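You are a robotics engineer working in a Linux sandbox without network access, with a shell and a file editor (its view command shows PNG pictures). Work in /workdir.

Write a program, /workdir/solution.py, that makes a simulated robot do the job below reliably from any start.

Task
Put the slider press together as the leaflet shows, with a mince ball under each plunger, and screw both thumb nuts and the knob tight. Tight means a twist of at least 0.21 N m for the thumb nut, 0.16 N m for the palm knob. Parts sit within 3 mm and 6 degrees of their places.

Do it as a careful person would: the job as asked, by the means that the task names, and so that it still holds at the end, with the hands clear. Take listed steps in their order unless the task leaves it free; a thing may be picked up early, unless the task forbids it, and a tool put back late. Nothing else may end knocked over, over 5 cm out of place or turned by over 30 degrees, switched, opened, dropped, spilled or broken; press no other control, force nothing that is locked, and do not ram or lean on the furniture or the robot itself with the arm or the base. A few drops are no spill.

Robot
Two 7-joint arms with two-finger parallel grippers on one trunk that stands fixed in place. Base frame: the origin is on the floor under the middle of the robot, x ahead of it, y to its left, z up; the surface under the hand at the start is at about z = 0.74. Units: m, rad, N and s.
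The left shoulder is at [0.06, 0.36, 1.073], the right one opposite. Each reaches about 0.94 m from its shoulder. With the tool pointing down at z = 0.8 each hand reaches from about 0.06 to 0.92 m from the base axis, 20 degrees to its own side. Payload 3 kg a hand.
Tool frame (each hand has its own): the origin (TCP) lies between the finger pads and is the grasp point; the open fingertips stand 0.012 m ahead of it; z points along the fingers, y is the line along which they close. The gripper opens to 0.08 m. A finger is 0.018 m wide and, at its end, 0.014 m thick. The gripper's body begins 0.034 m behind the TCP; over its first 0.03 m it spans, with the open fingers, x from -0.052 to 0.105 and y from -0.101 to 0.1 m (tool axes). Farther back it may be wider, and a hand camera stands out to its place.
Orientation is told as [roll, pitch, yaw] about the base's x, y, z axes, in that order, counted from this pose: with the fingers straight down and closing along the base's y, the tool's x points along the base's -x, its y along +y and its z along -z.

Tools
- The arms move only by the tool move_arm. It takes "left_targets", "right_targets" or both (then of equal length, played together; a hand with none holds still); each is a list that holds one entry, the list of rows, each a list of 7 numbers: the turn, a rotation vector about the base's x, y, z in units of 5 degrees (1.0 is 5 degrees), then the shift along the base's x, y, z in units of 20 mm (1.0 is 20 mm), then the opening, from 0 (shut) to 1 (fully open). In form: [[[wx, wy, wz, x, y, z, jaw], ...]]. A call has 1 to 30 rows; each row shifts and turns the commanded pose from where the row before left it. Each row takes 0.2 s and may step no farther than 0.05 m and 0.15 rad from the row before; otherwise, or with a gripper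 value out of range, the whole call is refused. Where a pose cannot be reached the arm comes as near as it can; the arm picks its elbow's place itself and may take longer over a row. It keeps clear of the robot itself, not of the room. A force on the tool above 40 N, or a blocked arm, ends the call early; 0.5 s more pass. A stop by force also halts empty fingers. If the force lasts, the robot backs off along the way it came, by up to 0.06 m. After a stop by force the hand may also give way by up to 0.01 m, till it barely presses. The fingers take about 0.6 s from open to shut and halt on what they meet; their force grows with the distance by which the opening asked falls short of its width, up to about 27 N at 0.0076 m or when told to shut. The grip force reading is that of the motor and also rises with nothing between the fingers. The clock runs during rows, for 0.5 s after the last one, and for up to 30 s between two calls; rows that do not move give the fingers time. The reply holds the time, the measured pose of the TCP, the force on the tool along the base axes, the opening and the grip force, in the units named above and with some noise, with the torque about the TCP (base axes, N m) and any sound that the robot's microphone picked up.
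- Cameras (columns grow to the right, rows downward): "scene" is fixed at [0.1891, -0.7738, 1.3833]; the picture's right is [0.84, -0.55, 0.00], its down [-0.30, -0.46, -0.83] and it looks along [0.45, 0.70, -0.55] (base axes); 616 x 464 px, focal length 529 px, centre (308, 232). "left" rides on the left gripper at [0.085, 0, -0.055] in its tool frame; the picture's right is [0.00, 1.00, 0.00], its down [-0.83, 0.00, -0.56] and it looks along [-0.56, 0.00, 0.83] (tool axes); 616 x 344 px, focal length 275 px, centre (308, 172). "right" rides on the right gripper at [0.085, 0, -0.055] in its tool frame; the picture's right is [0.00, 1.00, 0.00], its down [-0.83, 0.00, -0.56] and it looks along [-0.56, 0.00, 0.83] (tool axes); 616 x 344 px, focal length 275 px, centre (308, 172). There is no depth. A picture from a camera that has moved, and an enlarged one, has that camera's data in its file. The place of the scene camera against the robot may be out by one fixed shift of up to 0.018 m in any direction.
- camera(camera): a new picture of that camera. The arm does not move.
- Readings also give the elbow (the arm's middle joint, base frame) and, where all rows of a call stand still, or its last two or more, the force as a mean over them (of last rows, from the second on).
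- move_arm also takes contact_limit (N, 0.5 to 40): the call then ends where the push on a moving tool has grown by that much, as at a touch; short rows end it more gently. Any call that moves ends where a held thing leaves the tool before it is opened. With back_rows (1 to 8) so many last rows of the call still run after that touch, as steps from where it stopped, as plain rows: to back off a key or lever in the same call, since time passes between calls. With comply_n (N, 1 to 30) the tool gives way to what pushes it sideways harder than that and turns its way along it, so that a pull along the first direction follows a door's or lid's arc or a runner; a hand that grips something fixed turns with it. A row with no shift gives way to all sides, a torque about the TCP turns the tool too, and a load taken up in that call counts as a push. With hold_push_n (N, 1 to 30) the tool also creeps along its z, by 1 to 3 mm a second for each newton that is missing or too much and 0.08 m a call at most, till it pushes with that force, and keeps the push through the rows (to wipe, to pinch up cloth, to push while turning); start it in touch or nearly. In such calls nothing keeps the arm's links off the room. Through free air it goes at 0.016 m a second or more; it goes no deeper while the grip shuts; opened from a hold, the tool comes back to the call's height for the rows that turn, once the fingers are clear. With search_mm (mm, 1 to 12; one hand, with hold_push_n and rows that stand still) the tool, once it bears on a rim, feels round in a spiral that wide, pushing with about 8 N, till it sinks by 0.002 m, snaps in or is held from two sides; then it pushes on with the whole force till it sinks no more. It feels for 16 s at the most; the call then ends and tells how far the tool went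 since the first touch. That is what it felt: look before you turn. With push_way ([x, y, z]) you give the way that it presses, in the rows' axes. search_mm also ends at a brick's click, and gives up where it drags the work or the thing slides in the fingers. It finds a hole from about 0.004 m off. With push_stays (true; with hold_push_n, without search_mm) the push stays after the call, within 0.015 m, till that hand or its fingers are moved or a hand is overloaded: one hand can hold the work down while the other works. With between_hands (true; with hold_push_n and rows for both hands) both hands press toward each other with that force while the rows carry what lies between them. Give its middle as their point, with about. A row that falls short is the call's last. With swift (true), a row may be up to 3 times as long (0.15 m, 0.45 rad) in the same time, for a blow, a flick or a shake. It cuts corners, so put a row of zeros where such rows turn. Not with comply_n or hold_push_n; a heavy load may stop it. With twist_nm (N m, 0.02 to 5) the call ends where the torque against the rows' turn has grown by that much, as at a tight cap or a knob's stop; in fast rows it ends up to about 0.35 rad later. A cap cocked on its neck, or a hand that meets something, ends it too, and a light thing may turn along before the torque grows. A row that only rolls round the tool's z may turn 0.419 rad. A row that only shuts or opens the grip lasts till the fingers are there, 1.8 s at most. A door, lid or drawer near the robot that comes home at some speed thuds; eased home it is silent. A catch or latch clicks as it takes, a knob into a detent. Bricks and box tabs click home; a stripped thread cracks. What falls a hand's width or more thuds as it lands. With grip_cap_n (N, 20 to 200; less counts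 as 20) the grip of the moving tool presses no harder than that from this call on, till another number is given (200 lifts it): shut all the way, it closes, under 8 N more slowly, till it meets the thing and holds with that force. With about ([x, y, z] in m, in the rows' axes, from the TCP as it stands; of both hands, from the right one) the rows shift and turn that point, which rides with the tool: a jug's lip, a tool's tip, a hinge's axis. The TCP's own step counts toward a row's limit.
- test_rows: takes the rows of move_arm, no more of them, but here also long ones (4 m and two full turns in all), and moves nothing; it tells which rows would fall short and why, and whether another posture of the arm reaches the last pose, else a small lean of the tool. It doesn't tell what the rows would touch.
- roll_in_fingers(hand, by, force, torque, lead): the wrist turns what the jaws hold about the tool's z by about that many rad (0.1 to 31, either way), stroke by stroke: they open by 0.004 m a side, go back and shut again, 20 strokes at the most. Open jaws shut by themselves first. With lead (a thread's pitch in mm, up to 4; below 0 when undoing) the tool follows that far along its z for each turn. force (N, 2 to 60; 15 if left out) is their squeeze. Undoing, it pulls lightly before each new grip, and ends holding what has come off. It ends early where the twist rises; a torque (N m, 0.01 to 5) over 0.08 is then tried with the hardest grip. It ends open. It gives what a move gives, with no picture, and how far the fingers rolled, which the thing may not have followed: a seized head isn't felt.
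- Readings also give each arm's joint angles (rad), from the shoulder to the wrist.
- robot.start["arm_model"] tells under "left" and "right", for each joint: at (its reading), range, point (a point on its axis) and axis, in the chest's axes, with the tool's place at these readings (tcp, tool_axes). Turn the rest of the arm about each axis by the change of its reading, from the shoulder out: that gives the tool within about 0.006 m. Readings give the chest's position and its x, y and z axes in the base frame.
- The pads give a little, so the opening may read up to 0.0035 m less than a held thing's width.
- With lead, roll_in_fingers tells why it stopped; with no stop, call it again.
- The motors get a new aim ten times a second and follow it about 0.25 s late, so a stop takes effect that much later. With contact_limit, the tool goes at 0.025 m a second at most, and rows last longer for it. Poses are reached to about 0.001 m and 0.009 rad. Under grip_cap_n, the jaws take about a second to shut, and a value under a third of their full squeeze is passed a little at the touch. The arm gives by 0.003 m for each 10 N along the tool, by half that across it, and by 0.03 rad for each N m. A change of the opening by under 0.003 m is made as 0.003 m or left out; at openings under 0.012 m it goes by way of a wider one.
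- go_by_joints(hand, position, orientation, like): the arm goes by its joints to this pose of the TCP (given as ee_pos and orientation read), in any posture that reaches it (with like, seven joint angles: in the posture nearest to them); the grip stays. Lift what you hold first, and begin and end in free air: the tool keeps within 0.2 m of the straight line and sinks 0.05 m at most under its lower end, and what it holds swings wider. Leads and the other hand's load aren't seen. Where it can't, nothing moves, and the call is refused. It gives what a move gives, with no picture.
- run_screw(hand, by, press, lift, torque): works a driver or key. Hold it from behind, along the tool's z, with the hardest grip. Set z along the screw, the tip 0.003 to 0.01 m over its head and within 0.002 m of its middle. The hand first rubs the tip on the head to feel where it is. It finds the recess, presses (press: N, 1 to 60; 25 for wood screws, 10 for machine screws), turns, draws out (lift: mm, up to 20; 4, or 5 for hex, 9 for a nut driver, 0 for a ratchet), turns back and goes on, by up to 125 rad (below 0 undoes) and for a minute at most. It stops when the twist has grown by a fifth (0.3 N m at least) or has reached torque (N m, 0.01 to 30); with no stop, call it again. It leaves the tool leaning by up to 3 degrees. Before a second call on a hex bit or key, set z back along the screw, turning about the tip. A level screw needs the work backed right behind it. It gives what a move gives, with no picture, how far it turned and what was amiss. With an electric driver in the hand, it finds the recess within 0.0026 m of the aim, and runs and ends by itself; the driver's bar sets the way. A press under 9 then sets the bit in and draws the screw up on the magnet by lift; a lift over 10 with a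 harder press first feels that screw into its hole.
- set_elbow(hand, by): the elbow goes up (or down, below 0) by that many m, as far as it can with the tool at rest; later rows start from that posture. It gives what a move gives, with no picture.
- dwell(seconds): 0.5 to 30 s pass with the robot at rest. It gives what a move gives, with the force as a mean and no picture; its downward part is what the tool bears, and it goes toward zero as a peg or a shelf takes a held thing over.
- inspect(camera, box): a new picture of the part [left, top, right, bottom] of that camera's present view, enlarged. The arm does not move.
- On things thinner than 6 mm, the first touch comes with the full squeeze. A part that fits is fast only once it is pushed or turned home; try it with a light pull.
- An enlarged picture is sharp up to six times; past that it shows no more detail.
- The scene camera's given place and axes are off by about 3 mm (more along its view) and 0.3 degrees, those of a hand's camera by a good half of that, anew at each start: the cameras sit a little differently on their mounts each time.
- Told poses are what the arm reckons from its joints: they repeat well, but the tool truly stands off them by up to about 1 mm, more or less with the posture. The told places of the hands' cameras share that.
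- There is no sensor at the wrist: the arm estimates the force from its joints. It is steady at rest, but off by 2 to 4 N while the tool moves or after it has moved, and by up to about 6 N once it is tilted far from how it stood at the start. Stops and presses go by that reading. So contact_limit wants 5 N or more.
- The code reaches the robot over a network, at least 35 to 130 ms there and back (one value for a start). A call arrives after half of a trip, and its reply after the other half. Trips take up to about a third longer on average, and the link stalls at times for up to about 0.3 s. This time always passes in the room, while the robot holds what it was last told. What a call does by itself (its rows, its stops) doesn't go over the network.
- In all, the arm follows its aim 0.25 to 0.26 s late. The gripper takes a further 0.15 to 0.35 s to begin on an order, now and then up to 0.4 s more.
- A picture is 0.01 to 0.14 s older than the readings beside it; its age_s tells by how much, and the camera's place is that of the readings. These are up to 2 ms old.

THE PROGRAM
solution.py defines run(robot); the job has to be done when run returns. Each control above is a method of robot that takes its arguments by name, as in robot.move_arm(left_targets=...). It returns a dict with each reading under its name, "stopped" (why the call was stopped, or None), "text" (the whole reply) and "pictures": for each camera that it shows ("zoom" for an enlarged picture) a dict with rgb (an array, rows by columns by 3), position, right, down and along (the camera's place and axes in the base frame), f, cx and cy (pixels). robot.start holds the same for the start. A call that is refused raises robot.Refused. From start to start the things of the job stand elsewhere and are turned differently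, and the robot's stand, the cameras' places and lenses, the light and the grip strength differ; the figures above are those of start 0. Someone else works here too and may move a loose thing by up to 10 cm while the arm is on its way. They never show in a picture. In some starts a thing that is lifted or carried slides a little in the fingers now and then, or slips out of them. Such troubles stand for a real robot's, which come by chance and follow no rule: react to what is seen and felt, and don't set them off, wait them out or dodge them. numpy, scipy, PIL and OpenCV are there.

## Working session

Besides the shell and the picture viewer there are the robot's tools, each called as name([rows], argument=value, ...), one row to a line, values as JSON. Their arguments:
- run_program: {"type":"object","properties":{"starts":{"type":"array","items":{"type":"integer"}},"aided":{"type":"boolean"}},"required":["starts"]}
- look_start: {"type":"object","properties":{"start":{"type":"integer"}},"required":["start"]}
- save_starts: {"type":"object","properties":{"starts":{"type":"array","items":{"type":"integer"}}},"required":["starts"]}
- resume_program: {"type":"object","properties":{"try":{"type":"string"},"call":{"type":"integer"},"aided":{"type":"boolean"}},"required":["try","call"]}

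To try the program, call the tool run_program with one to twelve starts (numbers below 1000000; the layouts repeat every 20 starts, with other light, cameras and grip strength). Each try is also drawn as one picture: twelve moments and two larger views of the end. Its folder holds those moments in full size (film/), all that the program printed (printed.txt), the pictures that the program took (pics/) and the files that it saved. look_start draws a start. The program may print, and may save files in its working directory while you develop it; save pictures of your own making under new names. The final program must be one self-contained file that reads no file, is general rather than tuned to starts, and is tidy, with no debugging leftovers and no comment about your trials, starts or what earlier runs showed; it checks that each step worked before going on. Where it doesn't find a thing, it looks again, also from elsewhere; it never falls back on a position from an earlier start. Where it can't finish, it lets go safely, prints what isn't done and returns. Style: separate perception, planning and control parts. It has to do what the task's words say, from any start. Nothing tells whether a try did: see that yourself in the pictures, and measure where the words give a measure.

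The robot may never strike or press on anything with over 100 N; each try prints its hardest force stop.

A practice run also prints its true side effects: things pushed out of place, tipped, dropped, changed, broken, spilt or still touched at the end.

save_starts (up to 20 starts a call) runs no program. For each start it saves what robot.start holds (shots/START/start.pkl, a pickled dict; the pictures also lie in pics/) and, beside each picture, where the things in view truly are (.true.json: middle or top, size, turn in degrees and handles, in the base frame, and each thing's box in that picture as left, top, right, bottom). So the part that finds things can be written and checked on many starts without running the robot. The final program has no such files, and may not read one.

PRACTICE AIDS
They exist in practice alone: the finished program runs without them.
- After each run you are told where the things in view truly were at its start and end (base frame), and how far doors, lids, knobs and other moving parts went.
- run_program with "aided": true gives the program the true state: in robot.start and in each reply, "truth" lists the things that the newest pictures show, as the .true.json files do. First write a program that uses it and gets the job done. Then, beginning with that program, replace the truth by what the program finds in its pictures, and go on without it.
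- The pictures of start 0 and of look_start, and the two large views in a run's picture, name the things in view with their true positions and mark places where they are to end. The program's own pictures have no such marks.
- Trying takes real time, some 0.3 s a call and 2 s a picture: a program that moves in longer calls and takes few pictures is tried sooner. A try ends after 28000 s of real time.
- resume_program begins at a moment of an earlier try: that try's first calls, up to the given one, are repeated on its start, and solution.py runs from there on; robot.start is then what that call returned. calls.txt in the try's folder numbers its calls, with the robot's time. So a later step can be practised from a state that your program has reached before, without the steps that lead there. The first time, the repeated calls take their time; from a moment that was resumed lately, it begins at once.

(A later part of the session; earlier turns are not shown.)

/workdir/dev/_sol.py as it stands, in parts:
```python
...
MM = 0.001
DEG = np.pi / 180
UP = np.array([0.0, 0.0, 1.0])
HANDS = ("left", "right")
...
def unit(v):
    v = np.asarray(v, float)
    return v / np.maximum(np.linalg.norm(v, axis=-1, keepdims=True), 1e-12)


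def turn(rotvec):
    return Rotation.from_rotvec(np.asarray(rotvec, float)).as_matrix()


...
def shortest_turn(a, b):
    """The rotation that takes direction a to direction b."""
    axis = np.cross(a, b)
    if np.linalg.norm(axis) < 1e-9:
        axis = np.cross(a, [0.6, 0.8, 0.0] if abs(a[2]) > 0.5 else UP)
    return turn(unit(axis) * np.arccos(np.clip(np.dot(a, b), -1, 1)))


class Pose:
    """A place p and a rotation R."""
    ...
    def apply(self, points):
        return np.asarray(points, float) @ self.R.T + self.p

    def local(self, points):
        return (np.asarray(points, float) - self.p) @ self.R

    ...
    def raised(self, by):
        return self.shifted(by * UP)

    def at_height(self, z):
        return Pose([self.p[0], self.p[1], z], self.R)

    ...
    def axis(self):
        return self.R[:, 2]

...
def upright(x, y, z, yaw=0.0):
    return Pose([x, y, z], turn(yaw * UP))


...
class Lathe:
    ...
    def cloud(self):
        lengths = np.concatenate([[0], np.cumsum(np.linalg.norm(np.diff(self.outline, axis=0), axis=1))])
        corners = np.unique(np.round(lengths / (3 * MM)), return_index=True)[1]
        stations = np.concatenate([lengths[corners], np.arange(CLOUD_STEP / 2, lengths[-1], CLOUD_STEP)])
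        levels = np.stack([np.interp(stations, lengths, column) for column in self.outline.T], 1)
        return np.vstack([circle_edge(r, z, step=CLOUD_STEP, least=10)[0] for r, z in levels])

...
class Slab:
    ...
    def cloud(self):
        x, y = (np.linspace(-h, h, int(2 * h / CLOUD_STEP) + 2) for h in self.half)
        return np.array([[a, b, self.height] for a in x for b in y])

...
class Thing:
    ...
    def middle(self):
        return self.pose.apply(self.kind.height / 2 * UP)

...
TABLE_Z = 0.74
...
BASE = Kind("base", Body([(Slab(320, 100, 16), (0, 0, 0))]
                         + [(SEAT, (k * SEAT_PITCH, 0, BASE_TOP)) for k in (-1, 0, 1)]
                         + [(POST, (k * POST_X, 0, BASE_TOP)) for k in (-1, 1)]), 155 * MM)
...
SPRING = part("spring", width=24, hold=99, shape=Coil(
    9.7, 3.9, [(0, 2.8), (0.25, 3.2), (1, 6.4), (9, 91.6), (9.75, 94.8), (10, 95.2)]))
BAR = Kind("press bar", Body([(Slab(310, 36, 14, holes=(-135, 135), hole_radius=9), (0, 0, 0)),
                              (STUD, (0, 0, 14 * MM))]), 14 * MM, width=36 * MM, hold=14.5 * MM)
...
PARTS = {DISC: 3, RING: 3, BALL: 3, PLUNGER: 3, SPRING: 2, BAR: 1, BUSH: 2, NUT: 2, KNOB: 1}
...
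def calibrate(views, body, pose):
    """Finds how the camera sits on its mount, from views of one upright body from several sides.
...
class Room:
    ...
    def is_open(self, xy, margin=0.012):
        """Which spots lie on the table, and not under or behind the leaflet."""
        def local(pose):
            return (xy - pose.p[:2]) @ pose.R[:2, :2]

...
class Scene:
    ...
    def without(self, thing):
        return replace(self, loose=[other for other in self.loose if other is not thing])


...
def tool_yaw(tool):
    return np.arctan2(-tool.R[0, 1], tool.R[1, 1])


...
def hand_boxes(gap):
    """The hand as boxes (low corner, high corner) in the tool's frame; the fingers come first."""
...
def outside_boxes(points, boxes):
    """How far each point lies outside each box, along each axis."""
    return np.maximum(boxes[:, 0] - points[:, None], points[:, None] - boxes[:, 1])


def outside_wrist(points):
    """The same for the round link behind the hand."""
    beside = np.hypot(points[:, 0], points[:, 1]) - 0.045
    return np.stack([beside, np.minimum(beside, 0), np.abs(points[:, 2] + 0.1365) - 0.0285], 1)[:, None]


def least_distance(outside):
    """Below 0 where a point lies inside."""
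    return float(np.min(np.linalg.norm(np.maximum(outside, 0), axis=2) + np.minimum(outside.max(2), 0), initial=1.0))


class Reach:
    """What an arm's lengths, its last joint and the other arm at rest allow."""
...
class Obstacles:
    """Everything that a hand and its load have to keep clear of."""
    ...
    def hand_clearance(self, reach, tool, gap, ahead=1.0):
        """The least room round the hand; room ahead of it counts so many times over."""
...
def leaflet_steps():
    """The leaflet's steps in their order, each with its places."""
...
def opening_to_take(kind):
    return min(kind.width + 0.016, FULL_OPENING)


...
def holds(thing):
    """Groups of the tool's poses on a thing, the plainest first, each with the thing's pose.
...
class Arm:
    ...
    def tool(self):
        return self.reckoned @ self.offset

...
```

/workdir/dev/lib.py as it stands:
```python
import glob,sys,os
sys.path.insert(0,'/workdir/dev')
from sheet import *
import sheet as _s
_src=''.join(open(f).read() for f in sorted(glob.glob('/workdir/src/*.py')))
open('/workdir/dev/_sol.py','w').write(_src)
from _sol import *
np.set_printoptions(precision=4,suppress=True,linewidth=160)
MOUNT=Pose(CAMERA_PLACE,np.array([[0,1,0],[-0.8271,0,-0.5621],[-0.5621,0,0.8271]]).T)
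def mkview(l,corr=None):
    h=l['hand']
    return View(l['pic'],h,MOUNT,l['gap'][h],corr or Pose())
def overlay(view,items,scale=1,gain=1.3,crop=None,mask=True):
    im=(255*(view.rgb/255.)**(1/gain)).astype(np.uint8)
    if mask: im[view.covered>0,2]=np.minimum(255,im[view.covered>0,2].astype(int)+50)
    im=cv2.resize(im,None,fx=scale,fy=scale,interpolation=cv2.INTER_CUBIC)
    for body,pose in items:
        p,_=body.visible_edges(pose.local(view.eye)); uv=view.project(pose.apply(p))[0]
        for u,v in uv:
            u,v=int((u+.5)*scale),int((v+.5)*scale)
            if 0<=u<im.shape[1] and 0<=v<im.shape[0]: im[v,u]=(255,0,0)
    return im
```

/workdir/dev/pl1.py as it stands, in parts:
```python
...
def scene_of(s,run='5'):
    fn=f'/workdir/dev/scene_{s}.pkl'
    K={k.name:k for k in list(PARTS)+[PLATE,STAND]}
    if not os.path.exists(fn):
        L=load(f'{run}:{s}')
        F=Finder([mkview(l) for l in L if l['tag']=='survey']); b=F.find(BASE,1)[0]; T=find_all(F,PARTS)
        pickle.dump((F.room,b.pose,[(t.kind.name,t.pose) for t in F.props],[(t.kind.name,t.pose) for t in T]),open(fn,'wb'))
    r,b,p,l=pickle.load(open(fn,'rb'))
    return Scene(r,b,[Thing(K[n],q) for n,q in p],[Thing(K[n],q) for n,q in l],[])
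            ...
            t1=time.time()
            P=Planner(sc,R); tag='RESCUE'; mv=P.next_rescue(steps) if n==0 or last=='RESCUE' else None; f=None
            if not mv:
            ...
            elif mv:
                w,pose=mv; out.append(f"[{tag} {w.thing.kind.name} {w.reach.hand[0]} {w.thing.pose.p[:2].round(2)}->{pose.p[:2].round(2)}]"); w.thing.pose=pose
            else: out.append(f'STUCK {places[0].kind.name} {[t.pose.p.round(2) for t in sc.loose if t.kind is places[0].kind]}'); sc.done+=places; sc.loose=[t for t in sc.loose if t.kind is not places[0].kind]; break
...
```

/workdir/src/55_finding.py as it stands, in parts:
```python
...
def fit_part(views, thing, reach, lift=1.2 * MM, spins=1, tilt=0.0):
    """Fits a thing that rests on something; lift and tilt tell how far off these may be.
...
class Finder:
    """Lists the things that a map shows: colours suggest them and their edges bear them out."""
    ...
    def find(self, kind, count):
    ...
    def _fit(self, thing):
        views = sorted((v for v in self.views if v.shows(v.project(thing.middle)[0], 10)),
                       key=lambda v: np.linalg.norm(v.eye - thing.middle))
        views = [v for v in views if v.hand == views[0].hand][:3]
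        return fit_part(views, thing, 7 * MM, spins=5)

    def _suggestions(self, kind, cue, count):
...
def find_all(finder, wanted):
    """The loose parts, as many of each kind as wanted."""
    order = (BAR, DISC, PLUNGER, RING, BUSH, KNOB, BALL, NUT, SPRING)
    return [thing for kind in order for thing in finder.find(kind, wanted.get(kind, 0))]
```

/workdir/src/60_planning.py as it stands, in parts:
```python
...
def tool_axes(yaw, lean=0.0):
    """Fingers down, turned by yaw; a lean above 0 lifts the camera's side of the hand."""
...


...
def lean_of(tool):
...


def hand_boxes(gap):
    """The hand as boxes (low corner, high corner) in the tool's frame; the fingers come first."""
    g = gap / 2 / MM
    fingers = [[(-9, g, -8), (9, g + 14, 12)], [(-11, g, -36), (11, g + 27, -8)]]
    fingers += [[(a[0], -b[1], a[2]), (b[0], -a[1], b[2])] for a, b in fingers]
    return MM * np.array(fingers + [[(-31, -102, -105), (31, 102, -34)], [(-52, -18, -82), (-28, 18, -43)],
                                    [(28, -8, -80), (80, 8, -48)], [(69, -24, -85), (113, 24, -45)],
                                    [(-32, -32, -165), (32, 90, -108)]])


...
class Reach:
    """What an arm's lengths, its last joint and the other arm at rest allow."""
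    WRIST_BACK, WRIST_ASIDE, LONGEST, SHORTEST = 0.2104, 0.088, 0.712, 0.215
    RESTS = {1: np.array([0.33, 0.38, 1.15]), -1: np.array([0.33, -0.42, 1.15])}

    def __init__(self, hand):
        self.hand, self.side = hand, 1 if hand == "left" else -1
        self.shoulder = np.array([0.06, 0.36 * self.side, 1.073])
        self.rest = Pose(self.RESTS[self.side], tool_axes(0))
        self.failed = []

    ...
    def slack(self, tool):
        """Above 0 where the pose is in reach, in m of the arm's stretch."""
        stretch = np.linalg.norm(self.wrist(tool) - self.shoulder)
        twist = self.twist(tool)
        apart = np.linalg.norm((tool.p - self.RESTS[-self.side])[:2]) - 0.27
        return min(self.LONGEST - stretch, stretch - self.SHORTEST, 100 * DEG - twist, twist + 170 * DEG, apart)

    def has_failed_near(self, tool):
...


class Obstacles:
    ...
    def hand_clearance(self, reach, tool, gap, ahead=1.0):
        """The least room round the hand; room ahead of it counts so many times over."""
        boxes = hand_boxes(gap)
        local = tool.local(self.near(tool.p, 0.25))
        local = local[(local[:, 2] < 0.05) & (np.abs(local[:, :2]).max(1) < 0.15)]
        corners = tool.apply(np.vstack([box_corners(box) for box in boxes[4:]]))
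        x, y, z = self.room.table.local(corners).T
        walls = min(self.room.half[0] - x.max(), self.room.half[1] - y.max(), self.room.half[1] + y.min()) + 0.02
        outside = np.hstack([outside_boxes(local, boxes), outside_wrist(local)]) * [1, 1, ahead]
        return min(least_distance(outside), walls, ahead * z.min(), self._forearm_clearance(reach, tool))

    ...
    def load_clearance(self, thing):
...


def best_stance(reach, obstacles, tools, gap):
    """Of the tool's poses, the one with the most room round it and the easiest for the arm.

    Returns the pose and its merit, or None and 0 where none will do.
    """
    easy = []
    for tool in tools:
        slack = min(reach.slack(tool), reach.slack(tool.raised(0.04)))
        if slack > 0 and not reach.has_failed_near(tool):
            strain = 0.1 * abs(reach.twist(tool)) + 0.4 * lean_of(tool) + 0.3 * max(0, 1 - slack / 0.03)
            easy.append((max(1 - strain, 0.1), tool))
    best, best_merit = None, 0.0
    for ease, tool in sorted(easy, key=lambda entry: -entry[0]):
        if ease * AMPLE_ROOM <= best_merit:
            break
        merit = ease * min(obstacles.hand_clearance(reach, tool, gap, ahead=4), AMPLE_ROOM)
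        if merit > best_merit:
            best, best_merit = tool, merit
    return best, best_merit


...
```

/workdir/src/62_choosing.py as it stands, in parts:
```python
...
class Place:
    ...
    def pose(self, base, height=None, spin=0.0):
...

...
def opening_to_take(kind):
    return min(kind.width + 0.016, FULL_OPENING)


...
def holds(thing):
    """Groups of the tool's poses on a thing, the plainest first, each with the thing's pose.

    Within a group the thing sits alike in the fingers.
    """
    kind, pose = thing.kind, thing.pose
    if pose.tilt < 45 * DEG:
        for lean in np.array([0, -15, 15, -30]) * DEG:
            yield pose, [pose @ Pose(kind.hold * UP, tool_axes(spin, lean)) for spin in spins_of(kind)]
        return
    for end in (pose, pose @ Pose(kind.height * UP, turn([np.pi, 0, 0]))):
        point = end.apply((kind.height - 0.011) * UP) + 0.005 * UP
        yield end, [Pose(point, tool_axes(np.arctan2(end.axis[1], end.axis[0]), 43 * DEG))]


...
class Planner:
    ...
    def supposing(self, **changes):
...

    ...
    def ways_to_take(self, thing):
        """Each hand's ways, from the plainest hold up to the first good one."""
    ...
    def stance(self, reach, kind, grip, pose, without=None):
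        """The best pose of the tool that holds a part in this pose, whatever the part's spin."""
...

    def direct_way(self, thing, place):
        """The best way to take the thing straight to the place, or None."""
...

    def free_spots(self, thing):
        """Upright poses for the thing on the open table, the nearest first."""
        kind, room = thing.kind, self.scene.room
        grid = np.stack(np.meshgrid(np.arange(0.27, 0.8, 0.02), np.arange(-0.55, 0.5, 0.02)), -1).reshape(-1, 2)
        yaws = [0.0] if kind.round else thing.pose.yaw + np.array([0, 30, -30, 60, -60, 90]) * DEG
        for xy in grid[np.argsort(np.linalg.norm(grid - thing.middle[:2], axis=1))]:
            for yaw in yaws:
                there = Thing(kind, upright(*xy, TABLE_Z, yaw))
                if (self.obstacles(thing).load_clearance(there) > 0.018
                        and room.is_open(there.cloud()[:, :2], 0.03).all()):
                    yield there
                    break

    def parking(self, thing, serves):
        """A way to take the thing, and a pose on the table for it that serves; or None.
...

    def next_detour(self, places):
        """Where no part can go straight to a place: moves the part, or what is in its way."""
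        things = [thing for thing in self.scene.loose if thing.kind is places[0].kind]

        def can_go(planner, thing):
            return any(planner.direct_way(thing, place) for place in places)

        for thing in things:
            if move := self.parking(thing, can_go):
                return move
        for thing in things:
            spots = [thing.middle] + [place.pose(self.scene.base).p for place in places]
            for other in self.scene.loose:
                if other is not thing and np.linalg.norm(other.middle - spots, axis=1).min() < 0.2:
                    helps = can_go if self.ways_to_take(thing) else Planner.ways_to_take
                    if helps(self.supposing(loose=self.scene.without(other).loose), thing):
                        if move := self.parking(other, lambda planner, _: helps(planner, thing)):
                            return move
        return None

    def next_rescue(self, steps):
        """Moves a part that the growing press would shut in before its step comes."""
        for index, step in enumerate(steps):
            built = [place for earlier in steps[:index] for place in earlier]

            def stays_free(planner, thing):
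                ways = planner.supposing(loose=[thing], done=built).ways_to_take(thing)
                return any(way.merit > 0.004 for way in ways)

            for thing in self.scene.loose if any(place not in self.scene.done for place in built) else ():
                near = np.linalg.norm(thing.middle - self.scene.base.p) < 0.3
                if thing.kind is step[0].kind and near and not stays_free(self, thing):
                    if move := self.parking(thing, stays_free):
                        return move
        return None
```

```bash
cd /workdir && python3 - <<'E'
def sub(f,a,b):
    s=open(f).read(); assert s.count(a)==1,(f,a,s.count(a)); open(f,'w').write(s.replace(a,b))
sub('src/60_planning.py','slack = min(reach.slack(tool), reach.slack(tool.raised(0.04)))','slack = min(reach.slack(tool.raised(rise)) for rise in (0, 0.1))')
sub('src/60_planning.py','0.712, 0.215','0.712, 0.212')
f='src/62_choosing.py'
sub(f,'[0, -15, 15, -30]','[0, -15, 15, -30, 30]')
s=open(f).read(); i=s.index('    def next_detour')
s=s[:i]+'''    def making_way(self, things, serves, spots=()):
        """A parking move of one of the things that serves, else of what stands near it or the spots."""
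        for thing in things:
            if move := self.parking(thing, serves):
                return move
        for thing in things:
            helps = serves if self.ways_to_take(thing) else Planner.ways_to_take
            for other in self.scene.without(thing).loose:
                near = np.linalg.norm(other.middle - [thing.middle, *spots], axis=1).min() < 0.2
                if near and helps(self.supposing(loose=self.scene.without(other).loose), thing):
                    if move := self.parking(other, lambda planner, _: helps(planner, thing)):
                        return move
        return None

    def next_detour(self, places):
        """Where no part can go straight to a place: moves the part, or what is in its way."""
        def goes_well(planner, thing):
            return any(way and way.merit > 0.005 for way in (planner.direct_way(thing, place) for place in places))

        things = [thing for thing in self.scene.loose if thing.kind is places[0].kind]
        return self.making_way(things, goes_well, [place.pose(self.scene.base).p for place in places])

    def next_rescue(self, places):
        """Moves a part of a later step that filling these places would shut in."""
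        def is_free(built, thing):
            return any(way.merit > 0.004 for way in self.supposing(loose=[thing], done=built).ways_to_take(thing))

        now, then = self.scene.done, self.scene.done + places
        things = [thing for thing in self.scene.loose
                  if thing.kind is not places[0].kind and np.linalg.norm(thing.middle - self.scene.base.p) < 0.3
                  and not is_free(then, thing) and is_free(now, thing)]
        return self.making_way(things, lambda _, thing: is_free(then, thing))
'''
open(f,'w').write(s)
sub('dev/pl1.py','P.next_rescue(steps)','P.next_rescue(places)')
E
(python3 dev/pl1.py "range(0,6)" > /tmp/a.txt 2>&1 & sleep 1; python3 dev/pl1.py "range(6,12)" > /tmp/b.txt 2>&1; wait); cat /tmp/a.txt /tmp/b.txt
```

```text
/workdir/dev/pl1.py:28: RuntimeWarning: invalid value encountered in arccos
  pm=[x.merit for x in P.ways_to_take(w.thing) if x.grasp is w.grasp][0]; lean=np.arccos(-w.grasp.axis[2])/DEG
0 disL disL disR [RESCUE press bar l [ 0.45 -0.04]->[0.45 0.29]] rinL rinL rinR balR balR balR pluL pluL pluR sprR sprR barL busL busR nutL nutR knoR t12/2.6
1 disL disL disR rinL rinL rinR balR balR balR pluL pluL^15 pluR sprR STUCK spring [array([ 0.64, -0.36,  0.75])] STUCK press bar [array([ 0.42, -0.14,  0.74])] busL busR nutL nutR knoR^15 t15/3.9
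2 disL disR disL rinL rinR rinL balR balR balR pluL pluR pluL sprR sprR [DETOUR palm knob r [ 0.32 -0.17]->[ 0.45 -0.11]] barR busR busR(7,1.5)^15 nutR nutL knoR t11/1.4
3 disL disL disL [RESCUE press bar l [ 0.52 -0.08]->[0.53 0.07]] rinL rinL rinL balR balR balR pluL pluR^15 pluL [RESCUE press bar r [0.53 0.07]->[0.49 0.11]] sprR sprR barL busR busL nutR nutR knoR t16/1.9
4 disL disL disR [RESCUE press bar l [ 0.52 -0.13]->[0.63 0.09]] rinL rinL rinR balR balR balR pluL pluL pluR sprR sprR^15 barR^15 busL busR nutR nutR knoR t11/2.1
5 disL disL disL rinL rinL rinR balR balR balR pluL pluL pluL sprR sprR barR(6,13.4) busL busR nutL nutR knoR t9/1.2
6 disL disL disL [RESCUE press bar l [0.48 0.03]->[0.43 0.19]] rinL rinL rinL balR balL(5,9.4) balR pluL pluL pluL sprL sprR barL^15 busL busL nutL nutR knoL t12/2.2
7 disL disR disL [RESCUE press bar l [ 0.48 -0.06]->[0.45 0.01]] rinL rinR rinL balR balR balR pluL pluR pluL sprR STUCK spring [array([ 0.54, -0.35,  0.76])] barR busR busL nutR nutL knoR t11/2.6
8 disL disL disL rinL rinL rinR balR^15 balR balR pluL pluL pluR sprR sprR barR(5,13.3) busL busR nutL nutR knoR t9/1.2
/workdir/dev/pl1.py:28: RuntimeWarning: invalid value encountered in arccos
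  pm=[x.merit for x in P.ways_to_take(w.thing) if x.grasp is w.grasp][0]; lean=np.arccos(-w.grasp.axis[2])/DEG
9 disL disL disL^15 [RESCUE press bar l [ 0.41 -0.05]->[0.37 0.05]] rinL rinL rinR balR balR balR pluL pluL^15 pluL sprL sprR barL busL busR nutL nutR knoR^15 t11/1.1
10 disL^15 disL [DETOUR lifter disc l [0.27 0.27]->[0.43 0.09]] disR [RESCUE mince ball r [ 0.29 -0.1 ]->[ 0.29 -0.05]] [RESCUE press bar l [ 0.36 -0.11]->[0.37 0.01]] rinL rinR rinL balR^30 balR balR pluL pluR pluL sprR sprR barR^15 busR busL nutR^30 nutR^15 knoR t9/1.2
11 disL disL disL [RESCUE press bar l [ 0.43 -0.12]->[0.41 0.19]] rinL rinL rinR balR^15 balR^15 balR pluL pluL^15 pluL sprR sprR barL busL busR nutR nutR STUCK palm knob [] t10/2.5
```

```bash
cd /workdir && sed -i 's/lean=np.arccos(-w.grasp.axis\[2\])/lean=lean_of(w.grasp)/' dev/pl1.py && cat > dev/t.py <<'E'
from pl1 import *
def why(sc,thing,reach,tool,gap):
    out=[]
    for t in sc.things():
        if t is thing: continue
        l=tool.local(t.cloud()); o=np.hstack([outside_boxes(l,hand_boxes(gap)),outside_wrist(l)])*[1,1,4]
        d=[least_distance(o[:,i:i+1]) for i in range(o.shape[1])]
        if min(d)<.006: out.append((t.kind.name,int(np.argmin(d)),round(min(d)/MM,1)))
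    return 'slack%.3f'%min(reach.slack(tool),reach.slack(tool.raised(.1))),'c%.1f'%(Obstacles(sc.without(thing)).hand_clearance(reach,tool,gap,4)/MM),out
R=[Reach(h) for h in HANDS]
for s,kind in((1,BAR),(1,SPRING),(7,SPRING)):
    sc=scene_of(s); st=leaflet_steps(); k=1 if kind is BAR else 4
    sc.done=[p for x in st[:k] for p in x]; sc.loose=[t for t in sc.loose if t.kind not in [x[0].kind for x in st[:k]]]
    t=[t for t in sc.loose if t.kind is kind and (kind is BAR or t.pose.tilt>1)][0]
    for pose,tools in list(holds(t))[:2]:
        for tool in tools:
            print(s,kind.name,tool.p,'%.0f'%(tool_yaw(tool)/DEG),why(sc,t,R[1],tool,opening_to_take(kind)))
E
python3 dev/t.py
```

```text
1 press bar [ 0.424  -0.1403  0.7535] 90 ('slack0.125', 'c3.9', [('base', 2, 3.9), ('guide bush', 1, 4.4)])
1 press bar [ 0.424  -0.1403  0.7535] -90 ('slack-0.363', 'c3.9', [('base', 0, 3.9), ('guide bush', 3, 4.4)])
1 press bar [ 0.424  -0.1403  0.7535] 90 ('slack0.102', 'c-0.5', [('base', 2, 3.9), ('guide bush', 1, -0.5)])
1 press bar [ 0.424  -0.1403  0.7535] -90 ('slack-0.363', 'c2.5', [('base', 0, 3.9), ('guide bush', 3, 2.5)])
1 spring [ 0.7268 -0.3595  0.7575] 2 ('slack-0.041', 'c-61.7', [])
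1 spring [ 0.6517 -0.3627  0.7591] -178 ('slack-0.222', 'c-19.2', [('peg stand', 4, -19.2)])
7 spring [ 0.6264 -0.3556  0.7629] -2 ('slack0.059', 'c-15.3', [('peg stand', 4, -15.3)])
7 spring [ 0.5513 -0.3531  0.7651] 178 ('slack-0.127', 'c8.1', [])
```

```bash
cd /workdir && python3 - <<'E'
def sub(f,a,b):
    s=open(f).read(); assert s.count(a)==1,(f,a,s.count(a)); open(f,'w').write(s.replace(a,b))
f='src/60_planning.py'
sub(f,'''    """The hand as boxes (low corner, high corner) in the tool's frame; the fingers come first."""
    g = gap / 2 / MM
    fingers = [[(-9, g, -8), (9, g + 14, 12)], [(-11, g, -36), (11, g + 27, -8)]]
''','''    """The hand as boxes (low corner, high corner) in the tool's frame."""
    g = gap / 2 / MM
    fingers = [[(-9, g, -8), (9, g + 14, 12)], [(-10, g, -17), (10, g + 21, -8)], [(-11, g, -36), (11, g + 27, -17)]]
''')
sub(f,"for box in boxes[4:]]))","for box in boxes]))")
sub(f,"twist + 170 * DEG, apart)","twist + 192 * DEG, apart)")
sub(f,"if slack > 0 and not reach.has_failed_near(tool):","if slack > 0 and lean_of(tool) < 52 * DEG and not reach.has_failed_near(tool):")
f='src/62_choosing.py'
sub(f,"kind.width + 0.016","kind.width + 0.014")
sub(f,'''    for end in (pose, pose @ Pose(kind.height * UP, turn([np.pi, 0, 0]))):
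        point = end.apply((kind.height - 0.011) * UP) + 0.005 * UP
        yield end, [Pose(point, tool_axes(np.arctan2(end.axis[1], end.axis[0]), 43 * DEG))]
''','''    ends = [pose, pose @ Pose(kind.height * UP, turn([np.pi, 0, 0]))]
    yaws = [np.arctan2(end.axis[1], end.axis[0]) for end in ends]
    for end, yaw in zip(ends, yaws):
        lean = 45 * DEG - np.arcsin(end.axis[2])
        yield end, [Pose(end.apply((kind.height - 0.011) * UP) + 0.0055 * UP, tool_axes(yaw, lean))]
    yield pose, [Pose(thing.middle + 0.004 * UP, tool_axes(yaw)) for yaw in yaws]


def rest_poses(thing, xy):
    """Poses in which the thing could be left on the table: upright, or lying as it does."""
    kind, pose = thing.kind, thing.pose
    for turned in np.array([0] if kind.round else [0, 30, -30, 60, -60, 90]) * DEG:
        yield upright(*xy, TABLE_Z, pose.yaw + turned)
    for yaw in np.arange(0, 180, 30) * DEG if pose.tilt > 45 * DEG else ():
        axes = shortest_turn(pose.axis, unit(pose.axis * [1, 1, 0])) @ pose.R
        for flip in (0, np.pi):
            lying = Pose([*xy, TABLE_Z + kind.width / 2], turn((yaw + flip) * UP) @ axes)
            yield lying @ Pose(-kind.height / 2 * UP)
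''')
s=open(f).read(); i=s.index('    def free_spots'); j=s.index('    def making_way')
s=s[:i]+'''    def free_poses(self, thing):
        """The thing as it could be left on the open table, at spots spread from near to far."""
        grid = np.stack(np.meshgrid(np.arange(0.27, 0.8, 0.02), np.arange(-0.55, 0.5, 0.02)), -1).reshape(-1, 2)
        obstacles, used = self.obstacles(thing), [(9, 9)]
        for xy in grid[np.argsort(np.linalg.norm(grid - thing.middle[:2], axis=1))]:
            if np.linalg.norm(xy - used, axis=1).min() < 0.05 or len(obstacles.near(xy, 0.025)):
                continue
            for there in (Thing(thing.kind, pose) for pose in rest_poses(thing, xy)):
                if obstacles.load_clearance(there) > 0.018 and self.scene.room.is_open(there.cloud()[:, :2], 0.03).all():
                    used.append(xy)
                    yield there

    def parking(self, thing, serves):
        """A way to take the thing, and a pose on the table for it that serves; or None.

        serves is asked with the planner and the thing as they would be then.
        """
        ways = sorted(self.ways_to_take(thing), key=lambda way: 0.012 * lean_of(way.grasp) - way.merit)
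        for there in self.free_poses(thing) if ways else ():
            way = next((way for way in ways
                        if self.stance(way.reach, thing.kind, way.grip, there.pose, thing)[1] > 0.005), None)
            if way and serves(self.supposing(loose=self.scene.without(thing).loose + [there]), there):
                return way, there.pose
        return None

'''+s[j:]
i=s.index('    def next_rescue')
s=s[:i]+'''    def next_rescue(self, steps):
        """Moves a part of a later step that the first of these steps would shut in."""
        def merit(steps_done, thing):
            built = self.scene.done + [place for step in steps_done for place in step]
            ways = self.supposing(loose=[thing], done=built).ways_to_take(thing)
            return max((way.merit - 0.012 * lean_of(way.grasp) for way in ways), default=-1)

        for index, step in enumerate(steps[1:], 1):
            things = [thing for thing in self.scene.loose
                      if thing.kind is step[0].kind and np.linalg.norm(thing.middle - self.scene.base.p) < 0.3
                      and merit(steps[:1], thing) < min(0.004, merit([], thing) - 0.001)]
            if move := self.making_way(things, lambda _, thing: merit(steps[:index], thing) > self.GOOD):
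                return move
        return None
'''
open(f,'w').write(s)
sub('dev/pl1.py','P.next_rescue(places)','P.next_rescue([places]+steps[steps.index(step)+1:])')
sub('dev/pl1.py','->{pose.p[:2].round(2)}]','->{pose.p[:2].round(2)} tilt{pose.tilt/DEG:.0f}]')
E
(python3 dev/pl1.py "range(0,6)" > /tmp/a.txt 2>&1 & sleep 1; python3 dev/pl1.py "range(6,12)" > /tmp/b.txt 2>&1; wait); cat /tmp/a.txt /tmp/b.txt
```

```text
0 disL disL disR [RESCUE press bar l [ 0.45 -0.04]->[0.45 0.29] tilt0] rinL rinL rinR balR balR balR pluL pluL pluR sprR sprR barL busL busR nutL nutR knoR t13/2.5
1 disL disL disR [RESCUE press bar l [ 0.42 -0.14]->[0.43 0.19] tilt0] rinL rinL rinR balR balR balR pluL pluL^15 pluR sprR [DETOUR spring r [ 0.64 -0.36]->[ 0.71 -0.52] tilt90] sprR(6,7.6)^45 barL busL busR nutL nutR knoR^15 t23/5.2
2 disL disR disL rinL rinR rinL balR balR balR pluL pluR pluL sprR sprR [DETOUR palm knob r [ 0.32 -0.17]->[ 0.45 -0.11] tilt0] barR(2,13.6) busR busR(7,1.5)^15 nutL STUCK thumb nut [array([ 0.32, -0.07,  0.74])] knoR t18/2.2
3 disL disL disL rinL rinL rinL balR balR balR pluL pluR^15 pluL sprR sprR STUCK press bar [array([ 0.52, -0.08,  0.74])] busR busL nutR(3,15.0) nutR knoR t35/5.2
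4 disL disL disR [RESCUE press bar l [ 0.52 -0.13]->[0.59 0.13] tilt0] rinL rinL rinR balR balR balR pluL pluL pluR sprR sprR^15 barL busL busR nutR nutR knoR t13/3.0
5 disL disL disL rinL rinL rinR balR balR balR pluL pluL pluL sprR sprR barR(3,13.4) busL busR nutL nutR knoR t13/1.9
6 disL disL disL [RESCUE press bar l [0.48 0.03]->[0.43 0.19] tilt0] rinL rinL rinL balR balL(5,9.4) balR pluL pluL pluL sprL sprR barL busL busL nutL nutR knoL t14/2.9
7 disL disR disL [RESCUE press bar l [ 0.48 -0.06]->[0.45 0.01] tilt0] rinL rinR rinL balR balR balR pluL pluR pluL sprR sprR(3,7.6)^43 barR busR busL nutR nutL knoR t12/3.2
8 disL disL disL rinL rinL rinR balR^15 balR balR pluL pluL pluR sprR sprR barR(5,13.3) busL busR nutL nutR knoR t10/1.5
9 disL^15 disL disL [RESCUE press bar l [ 0.41 -0.05]->[0.37 0.05] tilt0] rinL rinL rinR balR balR balR pluL pluL^15 pluL sprL sprR barL busL busR nutL nutR knoR^15 t15/1.7
10 disL^15 disL STUCK lifter disc [array([0.27, 0.27, 0.74])] [RESCUE press bar l [ 0.36 -0.11]->[0.37 0.07] tilt0] rinL rinR rinL balR^30 balR balR pluL pluR pluL sprR sprR barR(6,13.5) busR busL nutR^15 nutR^15 knoR t14/4.4
11 disL disL disL [RESCUE press bar l [ 0.43 -0.12]->[0.41 0.25] tilt0] rinL rinL rinR balR^15 balR^15 balR pluL pluL^15 pluL sprR sprR barL busL busR nutR nutR STUCK palm knob [] t14/1.8
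```

```bash
cd /workdir && python3 - <<'E'
def sub(f,a,b):
    s=open(f).read(); assert s.count(a)==1,(f,a,s.count(a)); open(f,'w').write(s.replace(a,b))
sub('src/55_finding.py','''        return fit_part(views, thing, 7 * MM, spins=5)
''','''        fit = fit_part(views, thing, 7 * MM, spins=5)
        return replace(fit, pose=fit.pose.at_height(thing.pose.p[2])) if thing.pose.tilt < 1 * DEG else fit
''')
E
rm dev/scene_*.pkl; python3 - <<'E'
s=open('/workdir/dev/pl1.py').read()
s=s.replace("b=F.find(BASE,1)[0]; T=find_all(F,PARTS)","b=F.find(BASE,1)[0]\n        C={h:calibrate([mkview(l) for l in L if l['tag']=='calib' and l['hand']==h],BASE.body,b.pose)[0] for h in HANDS}\n        F=Finder([mkview(l,C[l['hand']]) for l in L if l['tag']=='survey'],F.room); b=F.find(BASE,1)[0]; T=find_all(F,PARTS)")
open('/workdir/dev/pl1.py','w').write(s)
E
(python3 dev/pl1.py "range(0,6)" > /tmp/a.txt 2>&1 & sleep 1; python3 dev/pl1.py "range(6,12)" > /tmp/b.txt 2>&1; wait); cat /tmp/a.txt /tmp/b.txt | sed 's/ [a-z]\{3\}[LR]\b\([^(^]\)/\1/g'
```

```text
0 disL [RESCUE press bar l [ 0.45 -0.04]->[0.45 0.29] tilt0] rinL balR balR pluL sprR barL busR nutR t12/2.1
1 disL disR(6,5.3) [RESCUE press bar l [ 0.43 -0.14]->[0.43 0.19] tilt0] rinL balR balR pluL^15 sprR [DETOUR spring r [ 0.64 -0.36]->[ 0.71 -0.52] tilt90] sprR(6,7.6)^45 busL nutL knoR^15 t22/5.6
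2 disR rinL rinL balR pluL pluL sprR [DETOUR palm knob r [ 0.32 -0.17]->[ 0.45 -0.15] tilt0] barR(2,13.6) busR(7,1.5)^15 nutL t14/2.0
3 disL [RESCUE press bar l [ 0.52 -0.08]->[0.53 0.15] tilt0] rinL balR balR pluR^15 sprR barL busL nutR t19/2.5
4 disL [RESCUE press bar l [ 0.52 -0.13]->[0.59 0.13] tilt0] rinL balR balR pluL sprR sprR^15 busL nutR knoR t11/1.9
5 disL rinL rinR balR pluL pluL sprR barR(5,13.4) busR nutR t12/1.7
6 disL [RESCUE press bar l [0.48 0.03]->[0.43 0.19] tilt0] rinL balR balL(4,9.4) pluL pluL sprR busL nutL knoL t14/2.9
7 disR(6,5.4) [RESCUE press bar l [ 0.47 -0.06]->[0.45 0.01] tilt0] rinR balR balR pluR sprR sprR(3,7.5)^44 busR nutR knoR t14/3.8
8 disL rinL rinR balR^15 balR pluL sprR barR(5,13.2) busR nutR t13/2.5
9 disL^15 disL [RESCUE press bar l [ 0.4  -0.05]->[0.37 0.05] tilt0] rinL balR^15 balR pluL^15 sprL barL busR nutR STUCK palm knob [array([ 1.  , -0.7 ,  0.74])] t15/1.9
10 disL^15 STUCK lifter disc [array([0.28, 0.27, 0.74])] [RESCUE press bar l [ 0.36 -0.12]->[0.39 0.07] tilt0] rinR balR^30 balR pluR sprR barR busL nutR^15 nutR(5,13.4)^15 t17/4.3
11 disL [RESCUE press bar l [ 0.43 -0.12]->[0.41 0.25] tilt0] rinL balR^15 balR pluL pluL^15 sprR busL nutR knoR^15 t11/1.8
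```

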